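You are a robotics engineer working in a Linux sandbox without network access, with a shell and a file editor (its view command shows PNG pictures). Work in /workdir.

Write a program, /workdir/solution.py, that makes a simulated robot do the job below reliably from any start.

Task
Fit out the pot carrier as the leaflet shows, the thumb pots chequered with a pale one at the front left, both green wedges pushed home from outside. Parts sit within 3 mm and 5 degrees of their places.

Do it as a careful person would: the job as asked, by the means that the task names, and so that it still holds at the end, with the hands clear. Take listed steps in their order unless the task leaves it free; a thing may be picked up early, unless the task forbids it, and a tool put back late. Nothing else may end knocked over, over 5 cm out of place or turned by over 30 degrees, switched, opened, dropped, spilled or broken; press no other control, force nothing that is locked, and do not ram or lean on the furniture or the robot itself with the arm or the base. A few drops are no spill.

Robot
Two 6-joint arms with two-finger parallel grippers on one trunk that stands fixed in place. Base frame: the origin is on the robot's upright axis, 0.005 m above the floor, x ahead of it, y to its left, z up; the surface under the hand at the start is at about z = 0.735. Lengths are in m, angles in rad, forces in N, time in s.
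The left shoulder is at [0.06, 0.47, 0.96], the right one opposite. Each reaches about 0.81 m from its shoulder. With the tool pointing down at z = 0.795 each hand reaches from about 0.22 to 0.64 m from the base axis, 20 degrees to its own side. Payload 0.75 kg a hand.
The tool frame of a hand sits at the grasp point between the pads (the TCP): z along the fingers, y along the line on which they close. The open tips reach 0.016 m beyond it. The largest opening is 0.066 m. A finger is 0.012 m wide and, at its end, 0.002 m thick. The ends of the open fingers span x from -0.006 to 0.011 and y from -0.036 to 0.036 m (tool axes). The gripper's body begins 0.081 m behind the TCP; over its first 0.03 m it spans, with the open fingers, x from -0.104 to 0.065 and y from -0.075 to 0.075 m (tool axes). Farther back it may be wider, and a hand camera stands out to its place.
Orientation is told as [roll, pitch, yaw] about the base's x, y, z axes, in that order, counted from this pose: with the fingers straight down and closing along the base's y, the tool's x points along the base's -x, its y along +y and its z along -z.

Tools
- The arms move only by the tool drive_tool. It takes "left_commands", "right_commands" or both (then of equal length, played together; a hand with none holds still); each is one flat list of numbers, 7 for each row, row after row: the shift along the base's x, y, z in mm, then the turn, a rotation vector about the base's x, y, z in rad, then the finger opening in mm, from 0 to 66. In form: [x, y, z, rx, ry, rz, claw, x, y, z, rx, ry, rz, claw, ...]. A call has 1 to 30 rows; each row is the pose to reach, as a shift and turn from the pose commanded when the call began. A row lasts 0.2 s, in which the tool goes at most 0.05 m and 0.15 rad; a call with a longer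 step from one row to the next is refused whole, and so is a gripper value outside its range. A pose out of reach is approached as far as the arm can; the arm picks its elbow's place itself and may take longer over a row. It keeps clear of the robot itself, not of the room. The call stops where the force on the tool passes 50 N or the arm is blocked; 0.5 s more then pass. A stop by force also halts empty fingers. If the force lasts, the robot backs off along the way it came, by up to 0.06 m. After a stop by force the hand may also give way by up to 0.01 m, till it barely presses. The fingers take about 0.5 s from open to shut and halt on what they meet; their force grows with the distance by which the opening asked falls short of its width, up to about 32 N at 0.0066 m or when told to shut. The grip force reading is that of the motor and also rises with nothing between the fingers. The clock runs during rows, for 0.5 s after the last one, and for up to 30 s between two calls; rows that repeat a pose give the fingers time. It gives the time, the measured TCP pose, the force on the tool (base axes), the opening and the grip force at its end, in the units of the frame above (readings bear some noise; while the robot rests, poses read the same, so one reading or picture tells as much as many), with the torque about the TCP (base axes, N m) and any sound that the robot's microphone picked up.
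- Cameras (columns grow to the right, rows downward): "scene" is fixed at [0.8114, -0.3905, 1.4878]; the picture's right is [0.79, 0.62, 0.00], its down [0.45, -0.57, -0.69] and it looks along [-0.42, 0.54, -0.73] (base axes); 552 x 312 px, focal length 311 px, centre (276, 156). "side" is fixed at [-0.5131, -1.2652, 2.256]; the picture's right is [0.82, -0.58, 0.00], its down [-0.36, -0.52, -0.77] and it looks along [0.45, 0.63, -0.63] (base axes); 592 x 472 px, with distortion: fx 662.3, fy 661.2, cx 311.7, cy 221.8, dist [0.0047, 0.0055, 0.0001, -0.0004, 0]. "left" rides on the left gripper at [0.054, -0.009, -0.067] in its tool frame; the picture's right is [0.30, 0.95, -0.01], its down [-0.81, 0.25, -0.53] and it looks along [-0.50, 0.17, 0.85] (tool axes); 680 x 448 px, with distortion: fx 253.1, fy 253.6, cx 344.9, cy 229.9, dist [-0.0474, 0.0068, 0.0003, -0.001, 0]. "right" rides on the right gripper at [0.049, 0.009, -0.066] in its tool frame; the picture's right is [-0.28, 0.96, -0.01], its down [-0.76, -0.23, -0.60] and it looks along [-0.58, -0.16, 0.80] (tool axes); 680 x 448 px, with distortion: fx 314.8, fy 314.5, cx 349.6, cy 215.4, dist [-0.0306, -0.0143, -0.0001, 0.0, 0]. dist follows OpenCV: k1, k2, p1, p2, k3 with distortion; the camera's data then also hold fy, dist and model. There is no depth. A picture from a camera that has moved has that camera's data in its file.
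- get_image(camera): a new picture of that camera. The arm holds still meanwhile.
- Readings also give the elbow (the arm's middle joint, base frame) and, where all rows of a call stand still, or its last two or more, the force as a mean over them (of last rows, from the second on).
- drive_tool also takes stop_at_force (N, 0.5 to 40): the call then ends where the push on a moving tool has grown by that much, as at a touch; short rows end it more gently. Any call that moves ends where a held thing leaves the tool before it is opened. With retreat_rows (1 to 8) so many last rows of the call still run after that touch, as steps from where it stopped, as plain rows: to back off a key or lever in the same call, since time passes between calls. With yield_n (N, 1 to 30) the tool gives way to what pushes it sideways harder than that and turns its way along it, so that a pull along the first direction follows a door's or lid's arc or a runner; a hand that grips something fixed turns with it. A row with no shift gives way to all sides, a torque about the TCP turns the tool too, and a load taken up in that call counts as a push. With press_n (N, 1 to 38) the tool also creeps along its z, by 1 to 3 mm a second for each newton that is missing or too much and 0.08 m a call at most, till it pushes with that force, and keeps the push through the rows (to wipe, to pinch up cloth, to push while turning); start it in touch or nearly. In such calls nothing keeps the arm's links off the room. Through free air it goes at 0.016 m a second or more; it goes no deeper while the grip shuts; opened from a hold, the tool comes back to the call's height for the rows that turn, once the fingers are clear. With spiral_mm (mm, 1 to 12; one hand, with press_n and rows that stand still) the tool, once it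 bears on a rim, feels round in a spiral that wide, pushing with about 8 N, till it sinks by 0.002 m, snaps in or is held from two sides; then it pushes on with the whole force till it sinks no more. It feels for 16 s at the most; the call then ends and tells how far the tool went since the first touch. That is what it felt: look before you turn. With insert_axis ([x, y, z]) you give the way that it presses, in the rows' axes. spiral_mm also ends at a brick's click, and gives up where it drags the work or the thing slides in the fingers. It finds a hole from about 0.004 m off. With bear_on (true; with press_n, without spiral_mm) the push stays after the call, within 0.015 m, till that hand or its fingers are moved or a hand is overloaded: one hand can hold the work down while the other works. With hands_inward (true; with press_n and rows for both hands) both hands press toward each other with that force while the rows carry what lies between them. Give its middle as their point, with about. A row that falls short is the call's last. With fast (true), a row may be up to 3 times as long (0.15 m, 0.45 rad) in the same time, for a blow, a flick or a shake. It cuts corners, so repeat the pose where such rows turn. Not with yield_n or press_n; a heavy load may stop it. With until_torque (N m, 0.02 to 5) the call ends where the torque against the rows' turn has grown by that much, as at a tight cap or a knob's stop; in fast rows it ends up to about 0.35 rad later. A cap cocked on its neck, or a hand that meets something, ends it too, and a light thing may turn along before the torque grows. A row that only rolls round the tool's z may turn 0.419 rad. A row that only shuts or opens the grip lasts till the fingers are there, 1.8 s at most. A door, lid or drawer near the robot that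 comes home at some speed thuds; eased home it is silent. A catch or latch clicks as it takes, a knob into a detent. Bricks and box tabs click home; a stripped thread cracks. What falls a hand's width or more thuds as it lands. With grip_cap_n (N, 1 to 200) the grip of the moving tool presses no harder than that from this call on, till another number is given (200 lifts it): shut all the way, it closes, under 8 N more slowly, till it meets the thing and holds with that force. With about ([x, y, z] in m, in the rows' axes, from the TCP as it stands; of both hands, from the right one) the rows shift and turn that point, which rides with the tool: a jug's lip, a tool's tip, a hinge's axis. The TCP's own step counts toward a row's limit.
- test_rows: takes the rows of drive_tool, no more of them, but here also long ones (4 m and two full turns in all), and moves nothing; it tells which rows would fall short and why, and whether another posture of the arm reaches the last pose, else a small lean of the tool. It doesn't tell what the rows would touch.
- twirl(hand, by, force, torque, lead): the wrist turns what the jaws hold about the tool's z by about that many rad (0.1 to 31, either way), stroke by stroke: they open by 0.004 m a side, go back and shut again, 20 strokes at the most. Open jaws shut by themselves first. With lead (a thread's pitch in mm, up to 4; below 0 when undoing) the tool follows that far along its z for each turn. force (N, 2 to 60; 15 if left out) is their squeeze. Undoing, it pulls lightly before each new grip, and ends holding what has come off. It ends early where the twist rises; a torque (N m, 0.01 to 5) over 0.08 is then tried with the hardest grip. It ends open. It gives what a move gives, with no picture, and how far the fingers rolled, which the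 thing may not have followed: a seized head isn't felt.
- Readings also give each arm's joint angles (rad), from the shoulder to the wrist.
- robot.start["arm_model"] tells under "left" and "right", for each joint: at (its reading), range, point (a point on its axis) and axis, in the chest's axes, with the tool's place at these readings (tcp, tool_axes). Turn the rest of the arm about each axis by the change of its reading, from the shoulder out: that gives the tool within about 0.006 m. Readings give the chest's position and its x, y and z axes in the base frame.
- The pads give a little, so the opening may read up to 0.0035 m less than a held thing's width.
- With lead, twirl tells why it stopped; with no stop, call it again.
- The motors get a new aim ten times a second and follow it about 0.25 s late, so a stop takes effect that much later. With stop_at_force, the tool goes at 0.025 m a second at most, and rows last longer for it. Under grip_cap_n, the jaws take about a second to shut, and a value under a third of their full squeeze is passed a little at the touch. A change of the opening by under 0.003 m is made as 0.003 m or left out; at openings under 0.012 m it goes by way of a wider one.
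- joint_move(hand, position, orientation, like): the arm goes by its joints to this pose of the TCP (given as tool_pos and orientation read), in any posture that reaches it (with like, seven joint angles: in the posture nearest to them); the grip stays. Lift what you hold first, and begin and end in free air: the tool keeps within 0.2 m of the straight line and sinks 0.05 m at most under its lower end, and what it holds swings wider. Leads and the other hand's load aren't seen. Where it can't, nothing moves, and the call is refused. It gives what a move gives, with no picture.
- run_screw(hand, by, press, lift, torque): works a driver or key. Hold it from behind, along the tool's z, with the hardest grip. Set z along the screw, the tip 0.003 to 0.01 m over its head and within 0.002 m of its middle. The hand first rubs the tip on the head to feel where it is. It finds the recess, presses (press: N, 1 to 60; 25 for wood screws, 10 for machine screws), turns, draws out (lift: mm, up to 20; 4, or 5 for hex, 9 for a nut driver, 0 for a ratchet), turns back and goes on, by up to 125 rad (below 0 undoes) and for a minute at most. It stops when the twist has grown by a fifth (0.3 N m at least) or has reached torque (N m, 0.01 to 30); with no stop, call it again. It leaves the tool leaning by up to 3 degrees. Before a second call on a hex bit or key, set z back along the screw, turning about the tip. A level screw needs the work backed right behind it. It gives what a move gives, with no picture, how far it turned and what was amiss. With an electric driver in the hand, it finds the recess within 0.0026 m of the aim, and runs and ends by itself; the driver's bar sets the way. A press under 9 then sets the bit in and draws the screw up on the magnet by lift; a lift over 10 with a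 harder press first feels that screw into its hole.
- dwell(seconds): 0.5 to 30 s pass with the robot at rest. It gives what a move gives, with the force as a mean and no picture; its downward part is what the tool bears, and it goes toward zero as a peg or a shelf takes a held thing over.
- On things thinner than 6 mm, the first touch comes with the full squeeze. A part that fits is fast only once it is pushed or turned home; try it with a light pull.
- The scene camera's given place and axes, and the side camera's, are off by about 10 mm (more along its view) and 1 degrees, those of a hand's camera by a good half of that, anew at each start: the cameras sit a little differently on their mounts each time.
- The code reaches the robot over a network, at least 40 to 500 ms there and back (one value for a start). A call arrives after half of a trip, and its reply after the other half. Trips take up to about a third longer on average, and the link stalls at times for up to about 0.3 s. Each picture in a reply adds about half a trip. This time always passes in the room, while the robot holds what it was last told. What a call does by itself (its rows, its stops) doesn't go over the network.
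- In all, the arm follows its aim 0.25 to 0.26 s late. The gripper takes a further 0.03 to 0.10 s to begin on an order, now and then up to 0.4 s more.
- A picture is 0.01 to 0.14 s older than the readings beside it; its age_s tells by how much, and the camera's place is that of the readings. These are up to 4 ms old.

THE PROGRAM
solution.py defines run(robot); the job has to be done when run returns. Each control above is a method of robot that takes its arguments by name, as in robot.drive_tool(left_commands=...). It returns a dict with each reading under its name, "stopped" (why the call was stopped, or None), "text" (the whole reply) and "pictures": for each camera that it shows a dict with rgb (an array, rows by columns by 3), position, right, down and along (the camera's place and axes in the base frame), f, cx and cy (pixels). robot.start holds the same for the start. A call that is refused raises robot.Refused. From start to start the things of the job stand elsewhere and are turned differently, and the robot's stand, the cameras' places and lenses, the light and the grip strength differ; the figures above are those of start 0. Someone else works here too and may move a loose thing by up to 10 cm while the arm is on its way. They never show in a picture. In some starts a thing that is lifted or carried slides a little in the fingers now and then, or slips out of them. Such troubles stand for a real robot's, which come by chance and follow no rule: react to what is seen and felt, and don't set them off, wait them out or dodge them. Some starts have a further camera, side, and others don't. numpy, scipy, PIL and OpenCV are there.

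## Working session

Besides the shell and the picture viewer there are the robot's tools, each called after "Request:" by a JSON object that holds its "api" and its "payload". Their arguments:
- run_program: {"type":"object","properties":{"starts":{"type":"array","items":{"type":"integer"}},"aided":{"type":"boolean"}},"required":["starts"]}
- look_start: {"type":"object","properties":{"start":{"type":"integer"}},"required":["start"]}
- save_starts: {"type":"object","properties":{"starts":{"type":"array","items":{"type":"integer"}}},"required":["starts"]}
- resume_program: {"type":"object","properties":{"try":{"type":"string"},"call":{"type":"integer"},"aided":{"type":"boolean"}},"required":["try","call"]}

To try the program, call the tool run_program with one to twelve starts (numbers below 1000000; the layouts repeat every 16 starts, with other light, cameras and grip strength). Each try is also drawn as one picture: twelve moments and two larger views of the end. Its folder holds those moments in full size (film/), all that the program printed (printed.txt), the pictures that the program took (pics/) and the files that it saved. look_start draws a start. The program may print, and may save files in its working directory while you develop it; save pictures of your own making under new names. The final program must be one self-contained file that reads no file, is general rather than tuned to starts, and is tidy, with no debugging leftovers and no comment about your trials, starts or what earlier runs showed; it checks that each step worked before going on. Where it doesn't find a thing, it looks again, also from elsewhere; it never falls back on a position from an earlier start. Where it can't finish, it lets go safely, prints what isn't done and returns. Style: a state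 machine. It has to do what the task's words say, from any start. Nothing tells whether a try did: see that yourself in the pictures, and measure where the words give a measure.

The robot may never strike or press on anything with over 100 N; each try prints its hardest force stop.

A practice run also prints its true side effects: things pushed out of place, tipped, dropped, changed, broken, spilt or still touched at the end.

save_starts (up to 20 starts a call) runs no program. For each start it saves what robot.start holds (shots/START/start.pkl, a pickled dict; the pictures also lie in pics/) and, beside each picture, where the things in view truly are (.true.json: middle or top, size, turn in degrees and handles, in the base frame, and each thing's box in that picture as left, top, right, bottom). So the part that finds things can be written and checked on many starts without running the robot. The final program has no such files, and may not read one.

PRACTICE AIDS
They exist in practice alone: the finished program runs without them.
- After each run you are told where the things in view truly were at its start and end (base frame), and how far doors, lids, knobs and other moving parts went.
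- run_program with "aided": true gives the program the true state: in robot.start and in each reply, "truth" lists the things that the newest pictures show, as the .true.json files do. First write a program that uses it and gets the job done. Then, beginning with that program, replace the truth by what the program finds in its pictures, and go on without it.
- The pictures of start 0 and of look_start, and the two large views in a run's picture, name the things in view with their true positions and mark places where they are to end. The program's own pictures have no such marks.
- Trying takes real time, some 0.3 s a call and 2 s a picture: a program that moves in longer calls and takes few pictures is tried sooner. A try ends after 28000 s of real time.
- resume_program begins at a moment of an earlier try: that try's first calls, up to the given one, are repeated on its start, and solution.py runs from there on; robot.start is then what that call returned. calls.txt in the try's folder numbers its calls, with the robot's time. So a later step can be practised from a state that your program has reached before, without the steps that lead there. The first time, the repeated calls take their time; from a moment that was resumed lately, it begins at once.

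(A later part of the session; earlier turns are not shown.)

```bash
cd /workdir && cat src/i_job.py
```

```text
# ---------------------------------------------------------------- the job

MOST_TRIES = 10


class State(enum.Enum):
    SURVEY = "survey"
    CHOOSE = "choose"
    SEARCH = "search"
    APPROACH = "approach"
    GRIP = "grip"
    TOW = "tow"
    LIFT = "lift"
    HAND_OVER = "hand_over"
    CARRY = "carry"
    SET_DOWN = "set_down"
    ENTER = "enter"
    FEED = "feed"
    RELEASE = "release"
    CHECK = "check"
    RECOVER = "recover"
    REVIEW = "review"
    FINISH = "finish"
    END = "end"


class Fitter:
    """The state machine: each state is a method that returns the next state."""

    def __init__(self, robot):
        self.robot, self.scene = robot, Scene(robot.start)
        self.arms = {hand: Arm(robot, self.scene, hand) for hand in self.scene.hands.values()}
        self.eyes = Eyes(self.scene, self.arms)
        self.carrier = self.carrier_place = self.seat = self.move = self.giving = self.watcher = None
        self.seats, self.done, self.reviewed = [], set(), set()
        self.last_seen, self.lost_kinds = None, set()
        self.dither, self.random = np.zeros(6), np.random.default_rng(0)
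        self.troubles = self.searches = self.returns = 0

    def run(self):
        state = State.SURVEY
        while state is not State.END:
            try:
                state = getattr(self, state.value)()
            except (Trouble, self.robot.Refused) as trouble:
                state = self.after_trouble(state, trouble)
        undone = [seat.name for seat in self.seats if seat not in self.done]
        if undone or not self.seats:
            print("Not done:", ", ".join(undone) or "everything, as the carrier wasn't found")
        else:
            print("The pot carrier is fitted out.")

    def after_trouble(self, state, trouble):
        print(f"{state.value}: {trouble}")
        self.troubles += 1
        self.move, self.giving = self.giving or self.move, None
        if state is State.FINISH:
            return State.END
        return State.RECOVER if self.troubles < 25 else State.FINISH

    # ------------------------------------------------------------ helpers

    @property
    def arm(self):
        return self.arms[self.move.hand]

    @property
    def holding(self):
        return self.move is not None and self.scene.held_by(self.move.hand) is not None

    def loose_parts(self, seat):
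        parts = [part for part in self.scene.of_kind(seat.kind)
                 if all(part is not other.part for other in self.seats)]
        if seat.pale is None or not parts:
            return parts
        shades = {pot: np.median(pot.shades) for pot in self.scene.of_kind("pot") if pot.shades}
        middle = np.mean(np.percentile(list(shades.values()), (20, 80)))
        return [pot for pot in parts if pot in shades and (shades[pot] > middle) == seat.pale]

    def errors(self, part, seat):
        """How far the part's leading corners are beside their way in, and have yet to go."""
        corners = np.array(list(itertools.product(*zip(part.solid.low, part.solid.high))))
        home = seat.nearest(part.place, self.scene.scale)
        goals = apply(home, corners * self.scene.scale)
        leading = (goals - goals.mean(0)) @ seat.way < 0
        apart = (apply(part.place, corners * self.scene.scale) - goals)[leading]
        to_go = apart @ seat.way
        return np.abs((apart - np.outer(to_go, seat.way)) @ home[:3, :3]).max(), to_go.max()

    def beside(self):
        return self.errors(self.move.part, self.move.seat)[0]

    def way_left(self):
        return self.errors(self.move.part, self.move.seat)[1]

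    def has_entered(self):
        seat = self.move.seat
        return self.beside() < 8 * MM and self.way_left() < seat.entry * self.scene.scale - 2.2 * MM

    def is_home(self, part, seat, slack=1.0):
        scale = self.scene.scale
        middle = pose(part.solid.middle * scale)
        error = offset(seat.nearest(part.place, scale) @ middle, part.place @ middle)
        return (np.linalg.norm(error[:3]) < 1.9 * MM * slack
                and np.linalg.norm(error[3:]) < 3.6 * DEG * slack
                and self.errors(part, seat)[1] < 2.2 * MM * slack)

    def tool_at_part(self, height):
        tool = self.move.grip.tool(self.move.part.place, self.move.slack)
        return shifted(tool, rise_of(tool) * height)

    def tool_for(self, height):
        """The tool's pose with the held part that far from home; a wedge keeps its head up."""
        seat, part = self.move.seat, self.move.part
        home = nudged(seat.places(self.scene.scale)[self.move.twin], self.dither)
        early = np.clip(height / 0.026, 0, 1)
        off_the_bottom = UP * (1 - seat.way[2]) * (1 + 0.9 * early) * MM
        return pose(home[:3, 3] + seat.way * height + off_the_bottom,
                    rot_exp(np.cross(seat.way, UP) * early * 2 * DEG) @ home[:3, :3]) @ inv(part.local)

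    def off_aim(self, tool, along_weight):
        """How far the held part's ends are from where that tool pose would have them."""
        part, way = self.move.part, self.move.seat.way
        ends = np.outer((-1, 1), part.solid.high * (1, 0, 0))
        apart = apply(tool @ part.local, ends) - apply(part.place, ends)
        beside = np.linalg.norm(apart - np.outer(apart @ way, way), axis=1)
        return max(*beside, along_weight * abs(apart.mean(0) @ way))

    def hover(self, height, near):
        """Hops to that far from home until the part is seen to have come near enough."""
        for tries in range(14):
            self.arm.hop(self.tool_for(height), self.move.seat.way)
            if self.off_aim(self.tool_for(height), 0.4) < near or tries % 5 == 4:
                self.watch()
                if self.off_aim(self.tool_for(height), 0.4) < 1.25 * near:
                    return
            near *= 1.1
        raise Trouble(f"the arm doesn't hold the {self.move.part.kind} steady")

    def try_elsewhere(self):
        """Shifts and turns the aim a little, in case the pictures mislead."""
        x, y, turn = self.random.uniform(-0.7, 0.7, 3) * MM
        self.dither = np.array([x, y, 0, 0, 0, 0.6 * turn / self.move.part.solid.radius])

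    def part_has_moved(self):
        way = offset(self.move.start, self.move.part.place)
        return np.linalg.norm(way[:3]) > 0.01 or np.linalg.norm(way[3:]) > 10 * DEG

    def has_slid(self, slack):
        way = offset(self.move.hold, inv(self.move.part.local) @ AT_PINCH) / slack
        return np.linalg.norm(way[:3]) > 3 * MM or np.linalg.norm(way[3:]) > 2.5 * DEG

    def check_hold(self):
        move = self.move
        if move.hand.gap < max(move.grip.width - 0.009, 0.0008):
            if not self.giving:
                self.lose(move.part)
            raise Trouble(f"the {move.part.kind} is not in the fingers")

    def unseat(self, part):
        for seat in self.seats:
            if seat.part is part:
                seat.part = None
                self.done.discard(seat)

    def lose(self, part):
        self.unseat(part)
        self.last_seen = part.place[:3, 3]
        self.lost_kinds.add(part.kind)
        self.reviewed.clear()
        if part is not self.carrier:
            self.scene.remove(part)

    def post_watcher(self):
        """Takes the other hand to where its camera sees the part go in."""
        move, seat, other = self.move, self.move.seat, self.scene.other_hand(self.move.hand)
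        entering = self.tool_for(seat.entry / 2) @ move.part.local
        keep_off = [shape for height in (0, seat.entry + 0.05)
                    for shape in self.arm.shapes(self.tool_for(height))]
        posted = seat.tight and self.eyes.go_see_part(other, move.part, entering, 0.22, 55,
                                                      keep_off=keep_off)
        self.watcher = other if posted else None

    def watch(self):
        """Measures the part against its seat, from its own hand and from the other."""
        part, base = self.move.part, self.move.seat.parent
        if self.holding:
            self.check_hold()
            self.scene.loosen(part, jolt(part) / 25 ** 2)
        self.scene.loosen(self.carrier, jolt(self.carrier) / 20 ** 2)
        bases = [base] if base in self.scene.bodies else []
        self.eyes.look(self.move.hand, *bases, part, second=self.watcher)
        if self.holding and bases and (base.misses or part.misses > 1):
            raise Trouble(f"the {part.kind} can't be seen against the {base.kind}")
        if self.holding and self.has_slid(3):
            raise Trouble(f"the {part.kind} has slid in the fingers")

    def let_go(self):
        """Takes any load off the arm, opens the fingers and draws them up; where the part was."""
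        move, arm = self.move, self.arm
        if move.seat.tight or move.purpose is Purpose.TOW:
            arm.follow([move.hand.read], touching=True)
        place = move.part.place
        arm.set_claw(min(OPEN, max(move.grip.width, move.hand.gap) + LET_GO))
        arm.glide(shifted(move.hand.place, UP * 0.04), 0.01)
        return place

    def grip_as_it_is(self):
        grip = copy.copy(self.move.grip)
        grip.local, grip.width = inv(self.move.part.local), max(grip.width, self.move.hand.gap)
        return grip

    def replan_put(self, give_up):
        """Fits the move to how the part now sits in the fingers.

        If need be the part is set aside; the sign, which can't stand by itself, changes hands.
        """
        move, scene = self.move, self.scene
        planner, grip = Planner(scene, move.part), self.grip_as_it_is()
        move.hold = grip.local @ AT_PINCH
        seats = [] if give_up else [move.seat]
        if move.part.kind == "sign":
            seats += [Seat("stand", "sign", stand, pose(UP * STAND_FLOOR * MM),
                           [STAND_HIGH - STAND_FLOOR]) for stand in scene.of_kind("stand")]
        for seat in seats:
            twin = planner.put(move.hand, grip, seat)[1]
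            if twin is not None:
                move.seat, move.twin = seat, twin
                return
        if move.part.kind == "sign":
            move.purpose = Purpose.HAND_OVER
            return
        now = {(move.hand, grip): 0}
        then = [planner.puts(self.seat)] if self.seat and self.seat.kind == move.part.kind else []
        stop = planner.best_stop(now, *then)[1] or planner.best_stop(now)[1]
        if stop is None:
            raise Trouble(f"there is no place to set the {move.part.kind} down")
        move.seat, move.twin = stop, 0

    def set_down_here(self):
        """Lowers the held part onto whatever is under it, and lets go."""
        hand, part = self.move.hand, self.move.part
        others, tool = self.scene.shapes([part]), hand.place
        while room_for(self.scene, self.arm.shapes(tool), others, 0.002) > 0.001:
            tool = shifted(tool, -UP * 0.002)
        self.arm.glide(tool, touching=True)
        self.let_go()
        self.lose(part)

    # ------------------------------------------------------------ states

    def survey(self):
        """Looks the table over and finds the carrier and the parts."""
        scene, pictures = self.scene, []
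        with scene.looking_back():
            for name, hand in scene.hands.items():
                picture = scene.take_in(hand, self.robot.start["pictures"][name])
                scene.see_fingers(picture)
                hand.table_hue = picture.table_hue
                pictures.append(picture)
        self.eyes.map_ground(pictures)
        for scatter in (0, 0.04, 0.08):
            pictures += self.eyes.scan_table(scatter)
            with scene.looking_back():
                self.carrier = find_carrier(scene, pictures)
            if self.carrier:
                self.eyes.settle(pictures)
                self.eyes.find_missing(pictures)
                self.seats, self.carrier_place = leaflet_steps(self.carrier), self.carrier.place
                return State.CHOOSE
        return State.FINISH

    def choose(self):
        """Plans the next move toward the first step of the leaflet that isn't done."""
        seat = self.seat = next((seat for seat in self.seats if seat not in self.done), None)
        if self.carrier.misses > 1:
            return State.SEARCH
        if (seat is None or seat.kind == "handle") and not self.done <= self.reviewed:
            return State.REVIEW
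        if seat is None:
            return self.choose_way_back()
        parts = [seat.part] if seat.part else self.loose_parts(seat)
        missing = self.scene.missing(seat.kind)
        if missing and (self.searches < 3 or missing > 2 or not parts):
            return State.SEARCH
        self.searches = 0
        self.move = plan_move(self.scene, parts, seat)[1] if parts else None
        seat.tries += 1
        if self.move is None or seat.tries > MOST_TRIES:
            print(f"There is no way left to fit the {seat.name}.")
            return State.FINISH
        return State.APPROACH

    def choose_way_back(self):
        """Has the carrier slid back if it has come far from where it stood."""
        way = offset(self.carrier.place, self.carrier_place)
        self.returns += 1
        if self.returns > 3 or (np.hypot(*way[:2]) < 0.038 and abs(way[5]) < 23 * DEG):
            return State.FINISH
        places = [nudged(self.carrier.place, way * share) for share in (0.8, 1)]
        self.move = best_of(plan_tows(self.scene, self.carrier, places))[1]
        return State.APPROACH if self.move else State.FINISH

    def search(self):
        """Looks for what is missing, first round where it was last seen, then everywhere."""
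        self.searches += 1
        if self.searches > 6:
            print("A part is nowhere to be seen.")
            return State.FINISH
        near, self.last_seen, before = self.last_seen, None, self.carrier.place
        if self.carrier.misses > 1:
            pictures = self.eyes.scan_round(before[:3, 3])
            with self.scene.looking_back():
                if not refind_carrier(self.scene, pictures, self.carrier):
                    return State.SEARCH
            self.carrier_place = self.carrier.place @ inv(before) @ self.carrier_place
            self.eyes.map_ground(pictures)
        else:
            pictures = self.eyes.scan_table(0.04) if near is None else self.eyes.scan_round(near)
            for body in list(self.scene.bodies):
                if body.kind in COUNTS and body.parent is self.scene.table and body.misses > 2:
                    self.lose(body)
            self.eyes.find_missing(pictures, self.searches - 1, self.lost_kinds)
        return State.CARRY if self.holding else State.CHOOSE

    def approach(self):
        """Brings the open hand over the part, and sees that this is still there."""
        move, arm = self.move, self.arm
        hand, part = move.hand, move.part
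        self.eyes.make_room(hand)
        self.watcher, self.dither = None, np.zeros(6)
        arm.open_aloft(move.opening)
        arm.go_above(self.tool_at_part(0.03))
        self.eyes.look(hand, part, wide=True)
        if not (part.parent.seen if part.seen is None else part.seen):
            if not self.eyes.inspect(hand, part, 1):
                self.lose(part)
                raise Trouble(f"the {part.kind} is no longer where it was")
            arm.open_aloft(move.opening)
        if self.part_has_moved():
            return State.CHOOSE
        arm.reach(self.tool_at_part(0.03))
        return State.GRIP

    def grip(self):
        """Takes the fingers down round the part by sight, and shuts them."""
        move, arm, reached = self.move, self.arm, []
        for tries in range(9):
            self.eyes.look(move.hand, move.part)
            if self.part_has_moved() or any(body.misses for body in self.scene.bodies
                                            if body in (move.part, move.part.parent)):
                raise Trouble(f"the {move.part.kind} has moved")
            goal = self.tool_at_part(0) @ AT_PINCH
            height = (move.hand.place @ AT_PINCH - goal)[:3, 3] @ rise_of(goal)
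            miss = np.abs(offset(self.tool_at_part(height) @ AT_PINCH, move.hand.place @ AT_PINCH)[:3])
            held_up = len(reached) > 2 and min(reached[-2:]) > 1.7 * MM and height > 0.7 * reached[-2]
            ease = MM * (1 + max(held_up, (tries - 2) / 3))
            if abs(height) < 1.7 * ease and (miss < np.array([2, 1.4, 2]) * ease).all():
                arm.set_claw(0)
                return State.TOW if move.purpose is Purpose.TOW else State.LIFT
            if held_up:
                break
            astride = (miss < np.array([4, 2.2, 4]) * (ease + MM * (height < 0.01))).all()
            reached = reached + [height] if astride else []
            arm.glide(self.tool_at_part(0 if astride else 0.025), 0.008)
        raise Trouble(f"the fingers don't get round the {move.part.kind}")

    def tow(self):
        """Draws the part over the table."""
        move, scene, part = self.move, self.scene, self.move.part
        start, goal = part.place, move.seat.places(scene.scale)[0]
        hold = inv(start) @ move.hand.place
        steps = int(np.linalg.norm(((goal - start) @ hold)[:3, 3]) / 0.02) + 1
        for step in range(steps):
            before = move.hand.place
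            self.arm.glide(between(start, goal, (step + 1) / steps) @ hold, 0.004, touching=True)
            motion = move.hand.place @ inv(before)
            guess = pose((*(motion @ part.place)[:2, 3], start[2, 3]),
                         rot_z(yaw_of(motion)) @ part.place[:3, :3])
            scene.put(part, scene.table, guess, jolt(part))
            self.eyes.look(move.hand, part)
        self.let_go()
        scene.loosen(part, jolt(part))
        self.eyes.inspect(move.hand, part, 1)
        if part is self.carrier:
            self.reviewed.clear()
        return State.CHOOSE

    def lift(self):
        """Lifts the part and sees how it sits in the fingers; one that is in its seat stays."""
        move, scene = self.move, self.scene
        hand, part, seat = move.hand, move.part, move.seat
        in_seat = seat.part is part and self.has_entered()
        way_out = next((each.way for each in self.seats if each.part is part), UP)
        miss = offset(self.tool_at_part(0) @ AT_PINCH, hand.place @ AT_PINCH) * (1, 0, 1, 0, 1, 0)
        squared = nudged(hand.place @ AT_PINCH, -miss) @ inv(move.grip.local @ AT_PINCH)
        unsquared = offset(squared, part.place) * 0.4 * (part.kind not in SLATS)
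        self.check_hold()
        self.unseat(part)
        part.askew = move.purpose is Purpose.HAND_OVER
        scene.put(part, hand, squared, np.outer(unsquared, unsquared))
        scene.loosen(part, jolt(part) / 6 + about_pinch(part, doubt(0.12, 0.25)))
        if in_seat:
            move.twin = seat.twin_of(part.place)
            self.post_watcher()
            self.watch()
            return State.FEED if seat.tight else State.SET_DOWN
        if self.giving:
            giver, self.giving = self.arms[self.giving.hand], None
            giver.set_claw(min(OPEN, giver.hand.gap + LET_GO))
            giver.glide(giver.hand.place @ pose(-UP * 0.06))
            giver.park()
        else:
            self.arm.glide(shifted(hand.place, way_out * 0.04), 0.01, touching=True)
        self.check_hold()
        self.eyes.look(hand, part)
        return State.CARRY

    def hand_over(self):
        """Holds a fallen part out to the other hand, which can take it the right way up."""
        move, part, taker = self.move, self.move.part, self.scene.other_hand(self.move.hand)
        meeting = Meeting(self.scene, part, self.seat).best(move.hand, self.grip_as_it_is())[1]
        self.seat.tries += 1
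        if meeting is None or self.seat.tries > MOST_TRIES:
            raise Trouble(f"the other hand can't take the {part.kind} over")
        place, grip = meeting
        self.eyes.make_room(move.hand)
        self.arm.reach(place @ inv(part.local))
        self.check_hold()
        self.eyes.look(move.hand, part)
        self.giving = move
        self.move = Move(taker, part, grip, 0, Meeting.opening(grip), self.seat, 0, Purpose.CARRY)
        self.arm.open_aloft(self.move.opening)
        self.arm.reach(self.tool_at_part(0.03) @ pose(-UP * 0.04))
        self.eyes.look(taker, part, second=move.hand)
        self.arm.glide(self.tool_at_part(0.03))
        return State.GRIP

    def carry(self):
        """Brings the part to just before its seat."""
        move, arm = self.move, self.arm
        if move.purpose is Purpose.CARRY:
            self.replan_put(give_up=move.troubles > 1)
        if move.purpose is Purpose.HAND_OVER:
            return State.HAND_OVER
        seat, self.dither = move.seat, np.zeros(6)
        clear, aloft = seat.entry + 0.018, UP * (1 - seat.way[2]) * 0.012
        arm.go_above(self.tool_for(clear))
        self.check_hold()
        self.eyes.look(move.hand, self.carrier, move.part, wide=True)
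        if seat.parent.misses:
            self.eyes.inspect(move.hand, seat.parent, 1)
            raise Trouble(f"the {seat.parent.kind} has moved")
        if self.has_slid(1):
            return State.CARRY
        self.post_watcher()
        for tries in range(4):
            arm.reach(shifted(self.tool_for(clear), aloft))
            self.watch()
            if self.off_aim(shifted(self.tool_for(clear), aloft), 0) < (4 + tries) * MM:
                return State.ENTER if seat.tight else State.SET_DOWN
        raise Trouble(f"the arm doesn't bring the {move.part.kind} to its place")

    def set_down(self):
        """Lowers the part onto its place, and tries again until it stands right."""
        move, seat = self.move, self.move.seat
        for tries in range(6):
            self.hover(5 * MM, 0.8 * MM if seat is self.seat else 3 * MM)
            self.arm.dip(self.way_left() + (0.8 + 0.5 * tries) * MM, UP)
            self.watch()
            if self.way_left() < (1.3 + 0.4 * tries) * MM:
                if seat is not self.seat or self.is_home(move.part, seat, 0.7 + 0.1 * tries):
                    return State.RELEASE
                miss = offset(seat.nearest(move.part.place, self.scene.scale), move.part.place)
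                self.dither[:2] -= np.clip(miss[:2], -2 * MM, 2 * MM) / 2
        raise Trouble(f"the {move.part.kind} doesn't come down on its place")

    def enter(self):
        """Lines the part up and dips it into its seat, again and again till it is in."""
        move, seat = self.move, self.move.seat
        gate = seat.entry * self.scene.scale
        for tries in range(7):
            if tries > 1:
                self.try_elsewhere()
            before, near = (2.5, 0.9) if seat.kind == "wedge" else (4, 0.55)
            self.hover(gate + before * MM, near * MM)
            for _ in range(2):
                self.arm.dip(self.way_left() - gate + 4.5 * MM, seat.way)
                self.watch()
                if self.has_entered():
                    return State.FEED
                if self.way_left() > gate - 0.8 * MM:
                    break
        raise Trouble(f"the {move.part.kind} won't go in")

    def feed(self):
        """Pushes the part home by steps, and eases off where it sticks."""
        gates, stalls = self.move.seat.gates * self.scene.scale, 0
        while (left := self.way_left()) > 0.8 * MM and stalls < 5:
            height = max(left - (0.008 if stalls else 0.016), -1.5 * MM,
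                         *(gate - 6 * MM for gate in gates if gate < left + 1.5 * MM))
            self.arm.glide(self.tool_for(height), 0.004, touching=True)
            self.watch()
            if self.way_left() > 0.7 * left + 0.3 * height:
                if self.way_left() < 1.6 * MM:
                    break
                stalls += 1
                self.try_elsewhere()
                self.arm.glide(self.tool_for(self.way_left() + 2.5 * MM), touching=True)
                self.watch()
        if not self.has_entered():
            raise Trouble(f"the {self.move.part.kind} won't go in")
        return State.RELEASE

    def release(self):
        move, scene, place = self.move, self.scene, self.let_go()
        sunk = (move.seat.nearest(place, scene.scale) - place)[2, 3]
        scene.put(move.part, move.seat.parent, shifted(place, UP * max(0, sunk)),
                  doubt((0.2, 0.2, 0.6), 0.3))
        move.seat.part = move.part
        for body in scene.bodies:
            if body is move.part or body.parent is self.carrier:
                scene.loosen(body, jolt(body) / (5 if body is move.part else 20))
        return State.CHECK

    def check(self):
        """Sees whether the part sits in its place, from more sides where one look leaves doubt."""
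        seat, part = self.move.seat, self.move.part
        self.watch()
        if seat is self.seat:
            self.done.add(seat)
            self.reviewed.discard(seat)
            if not (part.seen and self.is_home(part, seat, 0.85)):
                self.look_closer(self.move.hand, seat)
        return State.CHOOSE

    def look_closer(self, hand, seat, slack=1.0):
        self.done.discard(seat)
        self.eyes.make_room(hand)
        if not self.eyes.inspect(hand, seat.part, 2):
            self.lose(seat.part)
            raise Trouble(f"the {seat.name} doesn't show in its seat")
        if self.is_home(seat.part, seat, slack):
            self.done.add(seat)

    def recover(self):
        """Backs the hands out after trouble; a held part gets another try or is set aside."""
        move = self.move
        if move:
            move.part.failed_holds.append((move.hand, move.grip))
        if self.holding:
            move.troubles += 1
            if move.troubles > 4:
                self.set_down_here()
            else:
                back = move.seat.entry + 0.02 - self.way_left()
                if back > 0 and self.beside() < 0.02:
                    self.arm.glide(shifted(move.hand.place, move.seat.way * back), touching=True)
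                self.arm.rise()
                self.eyes.make_room(move.hand)
                self.check_hold()
                self.eyes.look(move.hand, self.carrier, move.part, wide=True)
                return State.SEARCH if self.carrier.misses > 1 else State.CARRY
        for arm in self.arms.values():
            if arm.claw < arm.hand.gap - 0.002:
                arm.set_claw(min(OPEN, arm.hand.gap + LET_GO))
            arm.rise()
        return State.CHOOSE if self.seats else State.SURVEY

    def review(self):
        """Looks over what stands out of the carrier, and takes back any step that has not held."""
        hand = self.eyes.nearest_hand(self.carrier.place[:3, 3])
        seats = [seat for seat in self.seats if seat in self.done and "divider" not in seat.kind]
        self.reviewed = set(self.done)
        self.eyes.make_room(hand)
        self.eyes.inspect(hand, self.carrier, 2, [seat.part for seat in seats])
        for seat in seats:
            if seat.part.misses or not self.is_home(seat.part, seat, 1.15):
                self.look_closer(hand, seat, 1.2)
        return State.CHOOSE

    def finish(self):
        if self.holding:
            self.set_down_here()
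        for arm in self.arms.values():
            arm.rise()
        for arm in self.arms.values():
            arm.park()
        return State.END


def run(robot):
    Fitter(robot).run()
```

```bash
cd /workdir && cat src/f_arms.py && cat dev/ed.py dev/skip.py dev/hooks.py
```

```text
# ---------------------------------------------------------------- moving the arms

OPEN = 0.066
OVER_ALL = 0.18
SWING = np.array([0.007, 0, 0.008, 0.008, 0, 0.012])
MOST_LAG = np.array([0.04, 0.06, 0.06, 0.2, 0.08, 0.2])


class Trouble(Exception):
    """A step didn't work out."""


class Arm:
    """Drives one hand. Poses are true ones, unless they are called readings or aims."""

    def __init__(self, robot, scene, hand):
        self.robot, self.scene, self.hand, self.chain = robot, scene, hand, hand.chain
        self.aim, self.claw, self.lag, self.fell_short = hand.read, OPEN, np.zeros(6), False
        self.rest = pose(self.chain.shoulder * (1, 0.85, 1) + (0.24, 0, 0.08), DOWN)

    def send(self, aims, **options):
        """Plays the aims row by row; False if the arm was stopped."""
        while aims:
            aims = self.rows_through(aims)
            batch, aims = aims[:30], aims[30:]
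            rows = [[*(aim[:3, 3] - self.aim[:3, 3]) / MM,
                     *rot_log(aim[:3, :3] @ self.aim[:3, :3].T), self.claw / MM] for aim in batch]
            options[self.hand.name + "_commands"] = np.ravel(rows).tolist()
            reply = self.robot.drive_tool(**options)
            for name, hand in self.scene.hands.items():
                hand.gap = reply[name + "_finger_gap"]
                self.scene.set_reading(hand, read_pose(reply, name))
            self.fell_short = reply["stopped"] or "out of reach" in reply["text"]
            self.aim = self.hand.read if self.fell_short else batch[-1]
            if reply["stopped"]:
                return False
        return True

    def rows_through(self, aims):
        """The aims, with more put between them where a step is too long for one row."""
        rows = []
        for a, b in zip([self.aim] + aims, aims):
            way = offset(a, b)
            count = int(max(np.linalg.norm(way[:3]) / 0.048, np.linalg.norm(way[3:]) / 0.145)) + 1
            rows += [between(a, b, (k + 1) / count) for k in range(count)]
        return rows

    def play(self, q):
        """How far each joint's aim must lead it before friction lets it move."""
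        reach = np.hypot(*(self.chain.tool(q)[:2, 3] - self.chain.shoulder[:2]))
        return np.array([2.3, 1 + 27 * reach, 4, 1.2, 2, 2]) / 1000

    def aim_for(self, q, push):
        return self.chain.drawn_in(self.chain.tool(q + self.lag + self.play(q) * push), 0.603)

    def learn_lag(self, wanted, gain):
        if not self.fell_short:
            self.lag = np.clip(self.lag + gain * (wanted - self.hand.q), -MOST_LAG, MOST_LAG)

    def follow(self, readings, touching=False, **options):
        """Goes through the readings, with each joint's aim led by its play and its lag."""
        path = np.array([self.hand.q] + [self.chain.joints(r) for r in readings])
        steps = np.diff(path, axis=0)
        pushes = np.clip(np.r_[steps[:1], steps] / 0.002, -1, 1)
        aims = [self.aim_for(q, push) for q, push in zip(path, pushes)]
        if not self.send(aims, **options):
            return False
        if not touching:
            self.learn_lag(path[-1], 0.8 if np.abs(steps).sum() > 0.3 else 0.4)
        return True

    def glide(self, goal, step=0.012, **options):
        """Goes straight to a pose."""
        return self.follow(self.line(self.hand.place, goal, step) or [self.hand.read], **options)

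    def hop(self, goal, way):
        """Backs off along a way and comes onto a pose, each joint from the same side as ever.

        Friction then leaves much the same error each time, which the lag makes up for. Joints that
        a descent would leave at rest are swung.
        """
        hand, shares, swung = self.hand, np.array([1, 1, 1, 1, 1, 0.77, 0.54, 0.23, 0]), way[2] > 0.5
        back = way * 0.013 if swung else way * 0.01 + UP * 0.002
        path = np.array([self.chain.joints(hand.reading_for(shifted(goal, back * share)))
                         for share in shares])
        push = np.clip((path[-1] - path[0]) / 0.002, -1, 1) * ((0, 1, 1, 0, 1, 0) if swung else 1)
        path[2:] += np.outer(shares[2:], SWING * swung)
        self.send_all([self.aim_for(q, push if k > 3 else -push) for k, q in enumerate(path)])
        miss = np.linalg.norm((goal - hand.place)[:3, 3])
        self.learn_lag(path[-1], np.interp(miss / MM, (1.5, 4), (0.35, 0.9)))

    def dip(self, depth, way):
        """Goes straight on after a hop; a swung waist is eased so that friction holds it."""
        arm = self.hand.read[:3, 3] - self.chain.shoulder
        ease = np.cross(UP, arm) * 0.6 * self.play(self.hand.q)[0] * way[2]
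        self.send_all([shifted(self.aim, ease - way * depth * share) for share in (0.6, 1)])

    def send_all(self, aims):
        if not self.send(aims):
            raise Trouble(f"the {self.hand.name} arm was stopped")

    def shapes(self, tool):
        held = self.scene.held_by(self.hand)
        load = [self.scene.shape(held, tool @ held.local)] if held else []
        return self.chain.shapes(tool, max(self.hand.gap, self.claw)) + load

    def _way_to(self, goal):
        """Readings along the lowest way that is free: up, across by the joints, and down."""
        scene, hand, chain = self.scene, self.hand, self.chain
        things, arm = scene.shapes([scene.held_by(hand)]), scene.other_hand(hand).shapes()
        ends = [hand.place, goal]

        def room(tool):
            shapes = self.shapes(tool)
            return min(room_for(scene, shapes, things, 0.03), clearance(shapes, arm, 0.045) / 1.5)

        def wanted(tool):
            ways = [np.linalg.norm((tool - end)[:2, 3]) + 0.1 * np.linalg.norm(offset(tool, end)[3:])
                    for end in ends]
            return min(0.03, *(0.7 * r + 0.3 * way for r, way in zip(rooms, ways)))

        rooms = [room(end) for end in ends]
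        far = np.linalg.norm((goal - hand.place)[:2, 3]) > 0.07
        least = max(self.above(end)[2, 3] for end in ends) if far else min(goal[2, 3], hand.place[2, 3])
        pulls = [(self.rest - end)[:3, 3] * (0.4, 0.4, 0) for end in ends]
        heights = least + np.array([0, 0.03, 0.06, 0.11, 0.17, 0.24])
        for care, drawn, height in itertools.product((1, 0.5), np.ndindex(2, 2), heights):
            tops = [shifted(end, UP * max(0, height - end[2, 3]) + pull * share)
                    for end, pull, share in zip(ends, pulls, drawn)]
            a, b = (chain.joints(chain.within_reach(hand.reading_for(top), 0.595)) for top in tops)
            count = int(np.abs((b - a) * (2, 2, 2, 1, 1, 1)).max() / 0.12) + 1
            way = (self.line(ends[0], tops[0], 0.03)
                   + [chain.tool(q) for q in np.linspace(a, b, count + 1)[1:]]
                   + self.line(tops[1], ends[1], 0.03))
            if all(room(tool) >= care * wanted(tool) - 0.002 for tool in map(hand.true_pose, way)):
                return way
        return None

    def line(self, start, goal, step):
        way = offset(start, goal)
        count = int(np.ceil((np.linalg.norm(way[:3]) + 0.15 * np.linalg.norm(way[3:])) / step - 1e-6))
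        return [self.chain.within_reach(self.hand.reading_for(between(start, goal, (k + 1) / count)))
                for k in range(count)]

    def travel(self, goal):
        """Goes through free air; False if no way is free."""
        way = self._way_to(goal)
        if way and not self.follow(way):
            raise Trouble(f"the {self.hand.name} arm was stopped on its way")
        return way is not None

    def reach(self, goal):
        if not self.travel(goal):
            raise Trouble(f"the {self.hand.name} arm has no free way")

    def above(self, tool):
        """The pose over this one at which the hand and its load are higher than any part."""
        lowest = min(shape.corners()[:, 2].min() for shape in self.shapes(tool))
        lift = max(0, self.scene.table_z + OVER_ALL - lowest)
        return self.chain.within_reach(shifted(tool, UP * lift), 0.585)

    def rise(self):
        top = self.above(self.hand.place)
        if top[2, 3] > self.hand.place[2, 3] + 0.015:
            self.glide(top, 0.03)

    def go_above(self, goal):
        self.reach(self.above(goal))

    def park(self):
        if np.linalg.norm(offset(self.hand.place, self.rest)) > 0.1:
            self.reach(self.rest)

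    def open_aloft(self, opening):
        """Has the fingers go to this opening during the next move, once they are in free air."""
        if opening > self.claw:
            self.rise()
        self.claw = opening

    def set_claw(self, opening):
        self.claw = opening
        self.send([self.aim] * 4)

    def snap(self):
        name = self.hand.name
        return self.scene.take_in(self.hand, self.robot.get_image(camera=name)["pictures"][name])
def sub(f,a,b,n=1):
    import glob
    f=glob.glob('/workdir/src/'+f+'*.py')[0] if '/' not in f else f
    s=open(f).read();assert a in s,(f,a);open(f,'w').write(s.replace(a,b,n))
def cut(f,a,b,new):
    import glob
    f=glob.glob('/workdir/src/'+f+'*.py')[0] if '/' not in f else f
    s=open(f).read();i=s.index(a);j=s.index(b,i+1) if b else len(s);open(f,'w').write(s[:i]+new+s[j:])

# ---- dev: skip seats that fail, to learn about the later steps
_choose = Fitter.choose
def _choose2(s):
    s.troubles = 0
    while True:
        seat = next((t for t in s.seats if t not in s.done), None)
        if seat is None: return _choose(s)
        seat.visits = getattr(seat, 'visits', 0) + 1
        r = _choose(s) if seat.visits < 9 and seat.tries < 6 else State.FINISH
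        if r is not State.FINISH: return r
        _say('NOTE skip', seat.name); print('skip', seat.name); s.seats.remove(seat); s.searches = 0
        if seat.kind == 'handle': return State.FINISH
        COUNTS[seat.kind] = len(s.scene.of_kind(seat.kind))
Fitter.choose = _choose2


# ---- dev hooks (logging only)
import pickle as _pk2, time as _tm2
_LOG = open('trace.txt', 'w'); _SN = open('snaps.pkl', 'wb'); _F = []
def _say(*a): print(REC.n, *a, file=_LOG, flush=True)
def _wrap(cls, name, before=None, after=None):
    f = getattr(cls, name)
    def g(self, *a, **k):
        if before: before(self, *a, **k)
        r = f(self, *a, **k)
        if after: after(self, r, *a, **k)
        return r
    setattr(cls, name, g)
def _err(part, seat, scale):
    m = pose(part.solid.middle * scale); e = offset(seat.nearest(part.place, scale) @ m, part.place @ m)
    return '[%.1f %.1f %.1f | %.1f %.1f %.1f]' % (*e[:3] / MM, *e[3:] / DEG)
def _after_look(self, p, hand, *focus, wide=False, second=None):
    sc = self.scene; F = _F[0]
    fit = [b for b in sc.bodies if b.fits and b.fits[0].picture.n >= p.n]
    s = ' '.join('%s%s%s' % (b.kind[:2], '' if b.seen else '!', ','.join('%s%.0f/%d' % (f.picture.hand.name[0] if second else '', 100 * f.share, f.count) for f in b.fits)) for b in fit if b in focus or not b.seen or b.kind == 'stand' and not wide)
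    m = F.move
    if m and m.part in focus:
        if F.state in ('approach', 'grip'):
            e = offset(m.grip.tool(m.part.place, m.slack) @ pose(PINCH), m.hand.place @ pose(PINCH)); s += ' tool[%.1f %.1f %.1f | %.1f %.1f %.1f]' % (*e[:3] / MM, *e[3:] / DEG)
        elif m.seat: s += ' ' + _err(m.part, m.seat, sc.scale)
        if m.part.parent is m.hand:
            e = offset(pose(PINCH), m.part.local @ m.grip.local @ pose(PINCH)); s += ' in[%.1f %.1f %.1f | %.1f %.1f %.1f] gap %.1f' % (*e[:3] / MM, *e[3:] / DEG, m.hand.gap / MM)
        if F.carrier in focus: s += ' car %.1f %.1f %.1f' % (*F.carrier.place[:2, 3] / MM, yaw_of(F.carrier.place) / DEG)
    _say('  look', hand.name[0], s)
    for n, h in ((p.n, hand), (p.n + 1, second))[:2 if second else 1]: _pk2.dump(dict(n=n, scale=sc.scale, camera=h.camera.place, hands={h.name: (h.place, h.gap) for h in sc.hands.values()}, table_z=sc.table_z, bodies=[(b.kind, b.place, b in fit and b.seen) for b in sc.bodies]), _SN); _SN.flush()
_wrap(Arm, 'snap', after=lambda s, p: setattr(p, 'n', REC.n))
_wrap(Eyes, 'look', after=_after_look)
_wrap(Fitter, '__init__', after=lambda s, *a: _F.append(s))
def _state(name):
    def before(s):
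        s.state = name; m = s.move
        _say(name.upper().replace('APPROACH', 'PICK'), *([s.seat and s.seat.name, '->', m.seat.name, m.hand.name, 'at', m.part.place[:3, 3].round(3), 'x %.0f tilt %.0f slack %.0f open %.0f' % (m.grip.point[0] / MM, np.arccos(np.clip(-m.grip.local[2, 2], -1, 1)) / DEG, m.slack / DEG, m.opening / MM)] if name == 'approach' else []), 'cpu %.0f' % _tm2.process_time())
        if name in ('choose', 'finish', 'recover'):
            try: _pk2.dump(_plain(s), open('scene%04d.pkl' % REC.n, 'wb'))
            except Exception as e: _say('dump failed', e)
    return before
def _plain(s):
    sc = s.scene; g = sc.ground
    return dict(scale=sc.scale, table=sc.table.local, ground=dict(height=g.height.astype(np.float16), seen_past=g.seen_past, wall=g.wall),
                hands={n: dict(errors=h.errors, read=h.read, gap=h.gap, mount=h.camera.local, hue=h.table_hue) for n, h in sc.hands.items()},
                bodies=[(b.kind, b.place, getattr(b.parent, 'kind', None) or b.parent.name, b.shades, next((t.name for t in s.seats if t.part is b), None)) for b in sc.bodies], done=[t.name for t in s.done])
for _s in State:
    if hasattr(Fitter, _s.value): _wrap(Fitter, _s.value, before=_state(_s.value))
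_wrap(Fitter, 'after_trouble', before=lambda s, st, t: _say('TROUBLE', t))
_wrap(Scene, '_fit_as_moved', after=lambda s, r, b, *a: r and _say('   moved', b.kind[:2], (r.step[:3] / MM).round(1), (r.step[3:6] / DEG).round(1)))
_wrap(Eyes, 'go_see', after=lambda s, r, h, *a, **k: r or _say('NOTE no viewpoint', h.name))
_wrap(Fitter, 'replan_put', before=lambda s, **k: setattr(s, '_was', s.move.seat), after=lambda s, r, **k: s._was is s.move.seat or _say('NOTE aside'))
_wrap(Fitter, 'look_closer', before=lambda s, h, t, *a: _say('NOTE closer', t.name, _err(t.part, t, s.scene.scale)))
```

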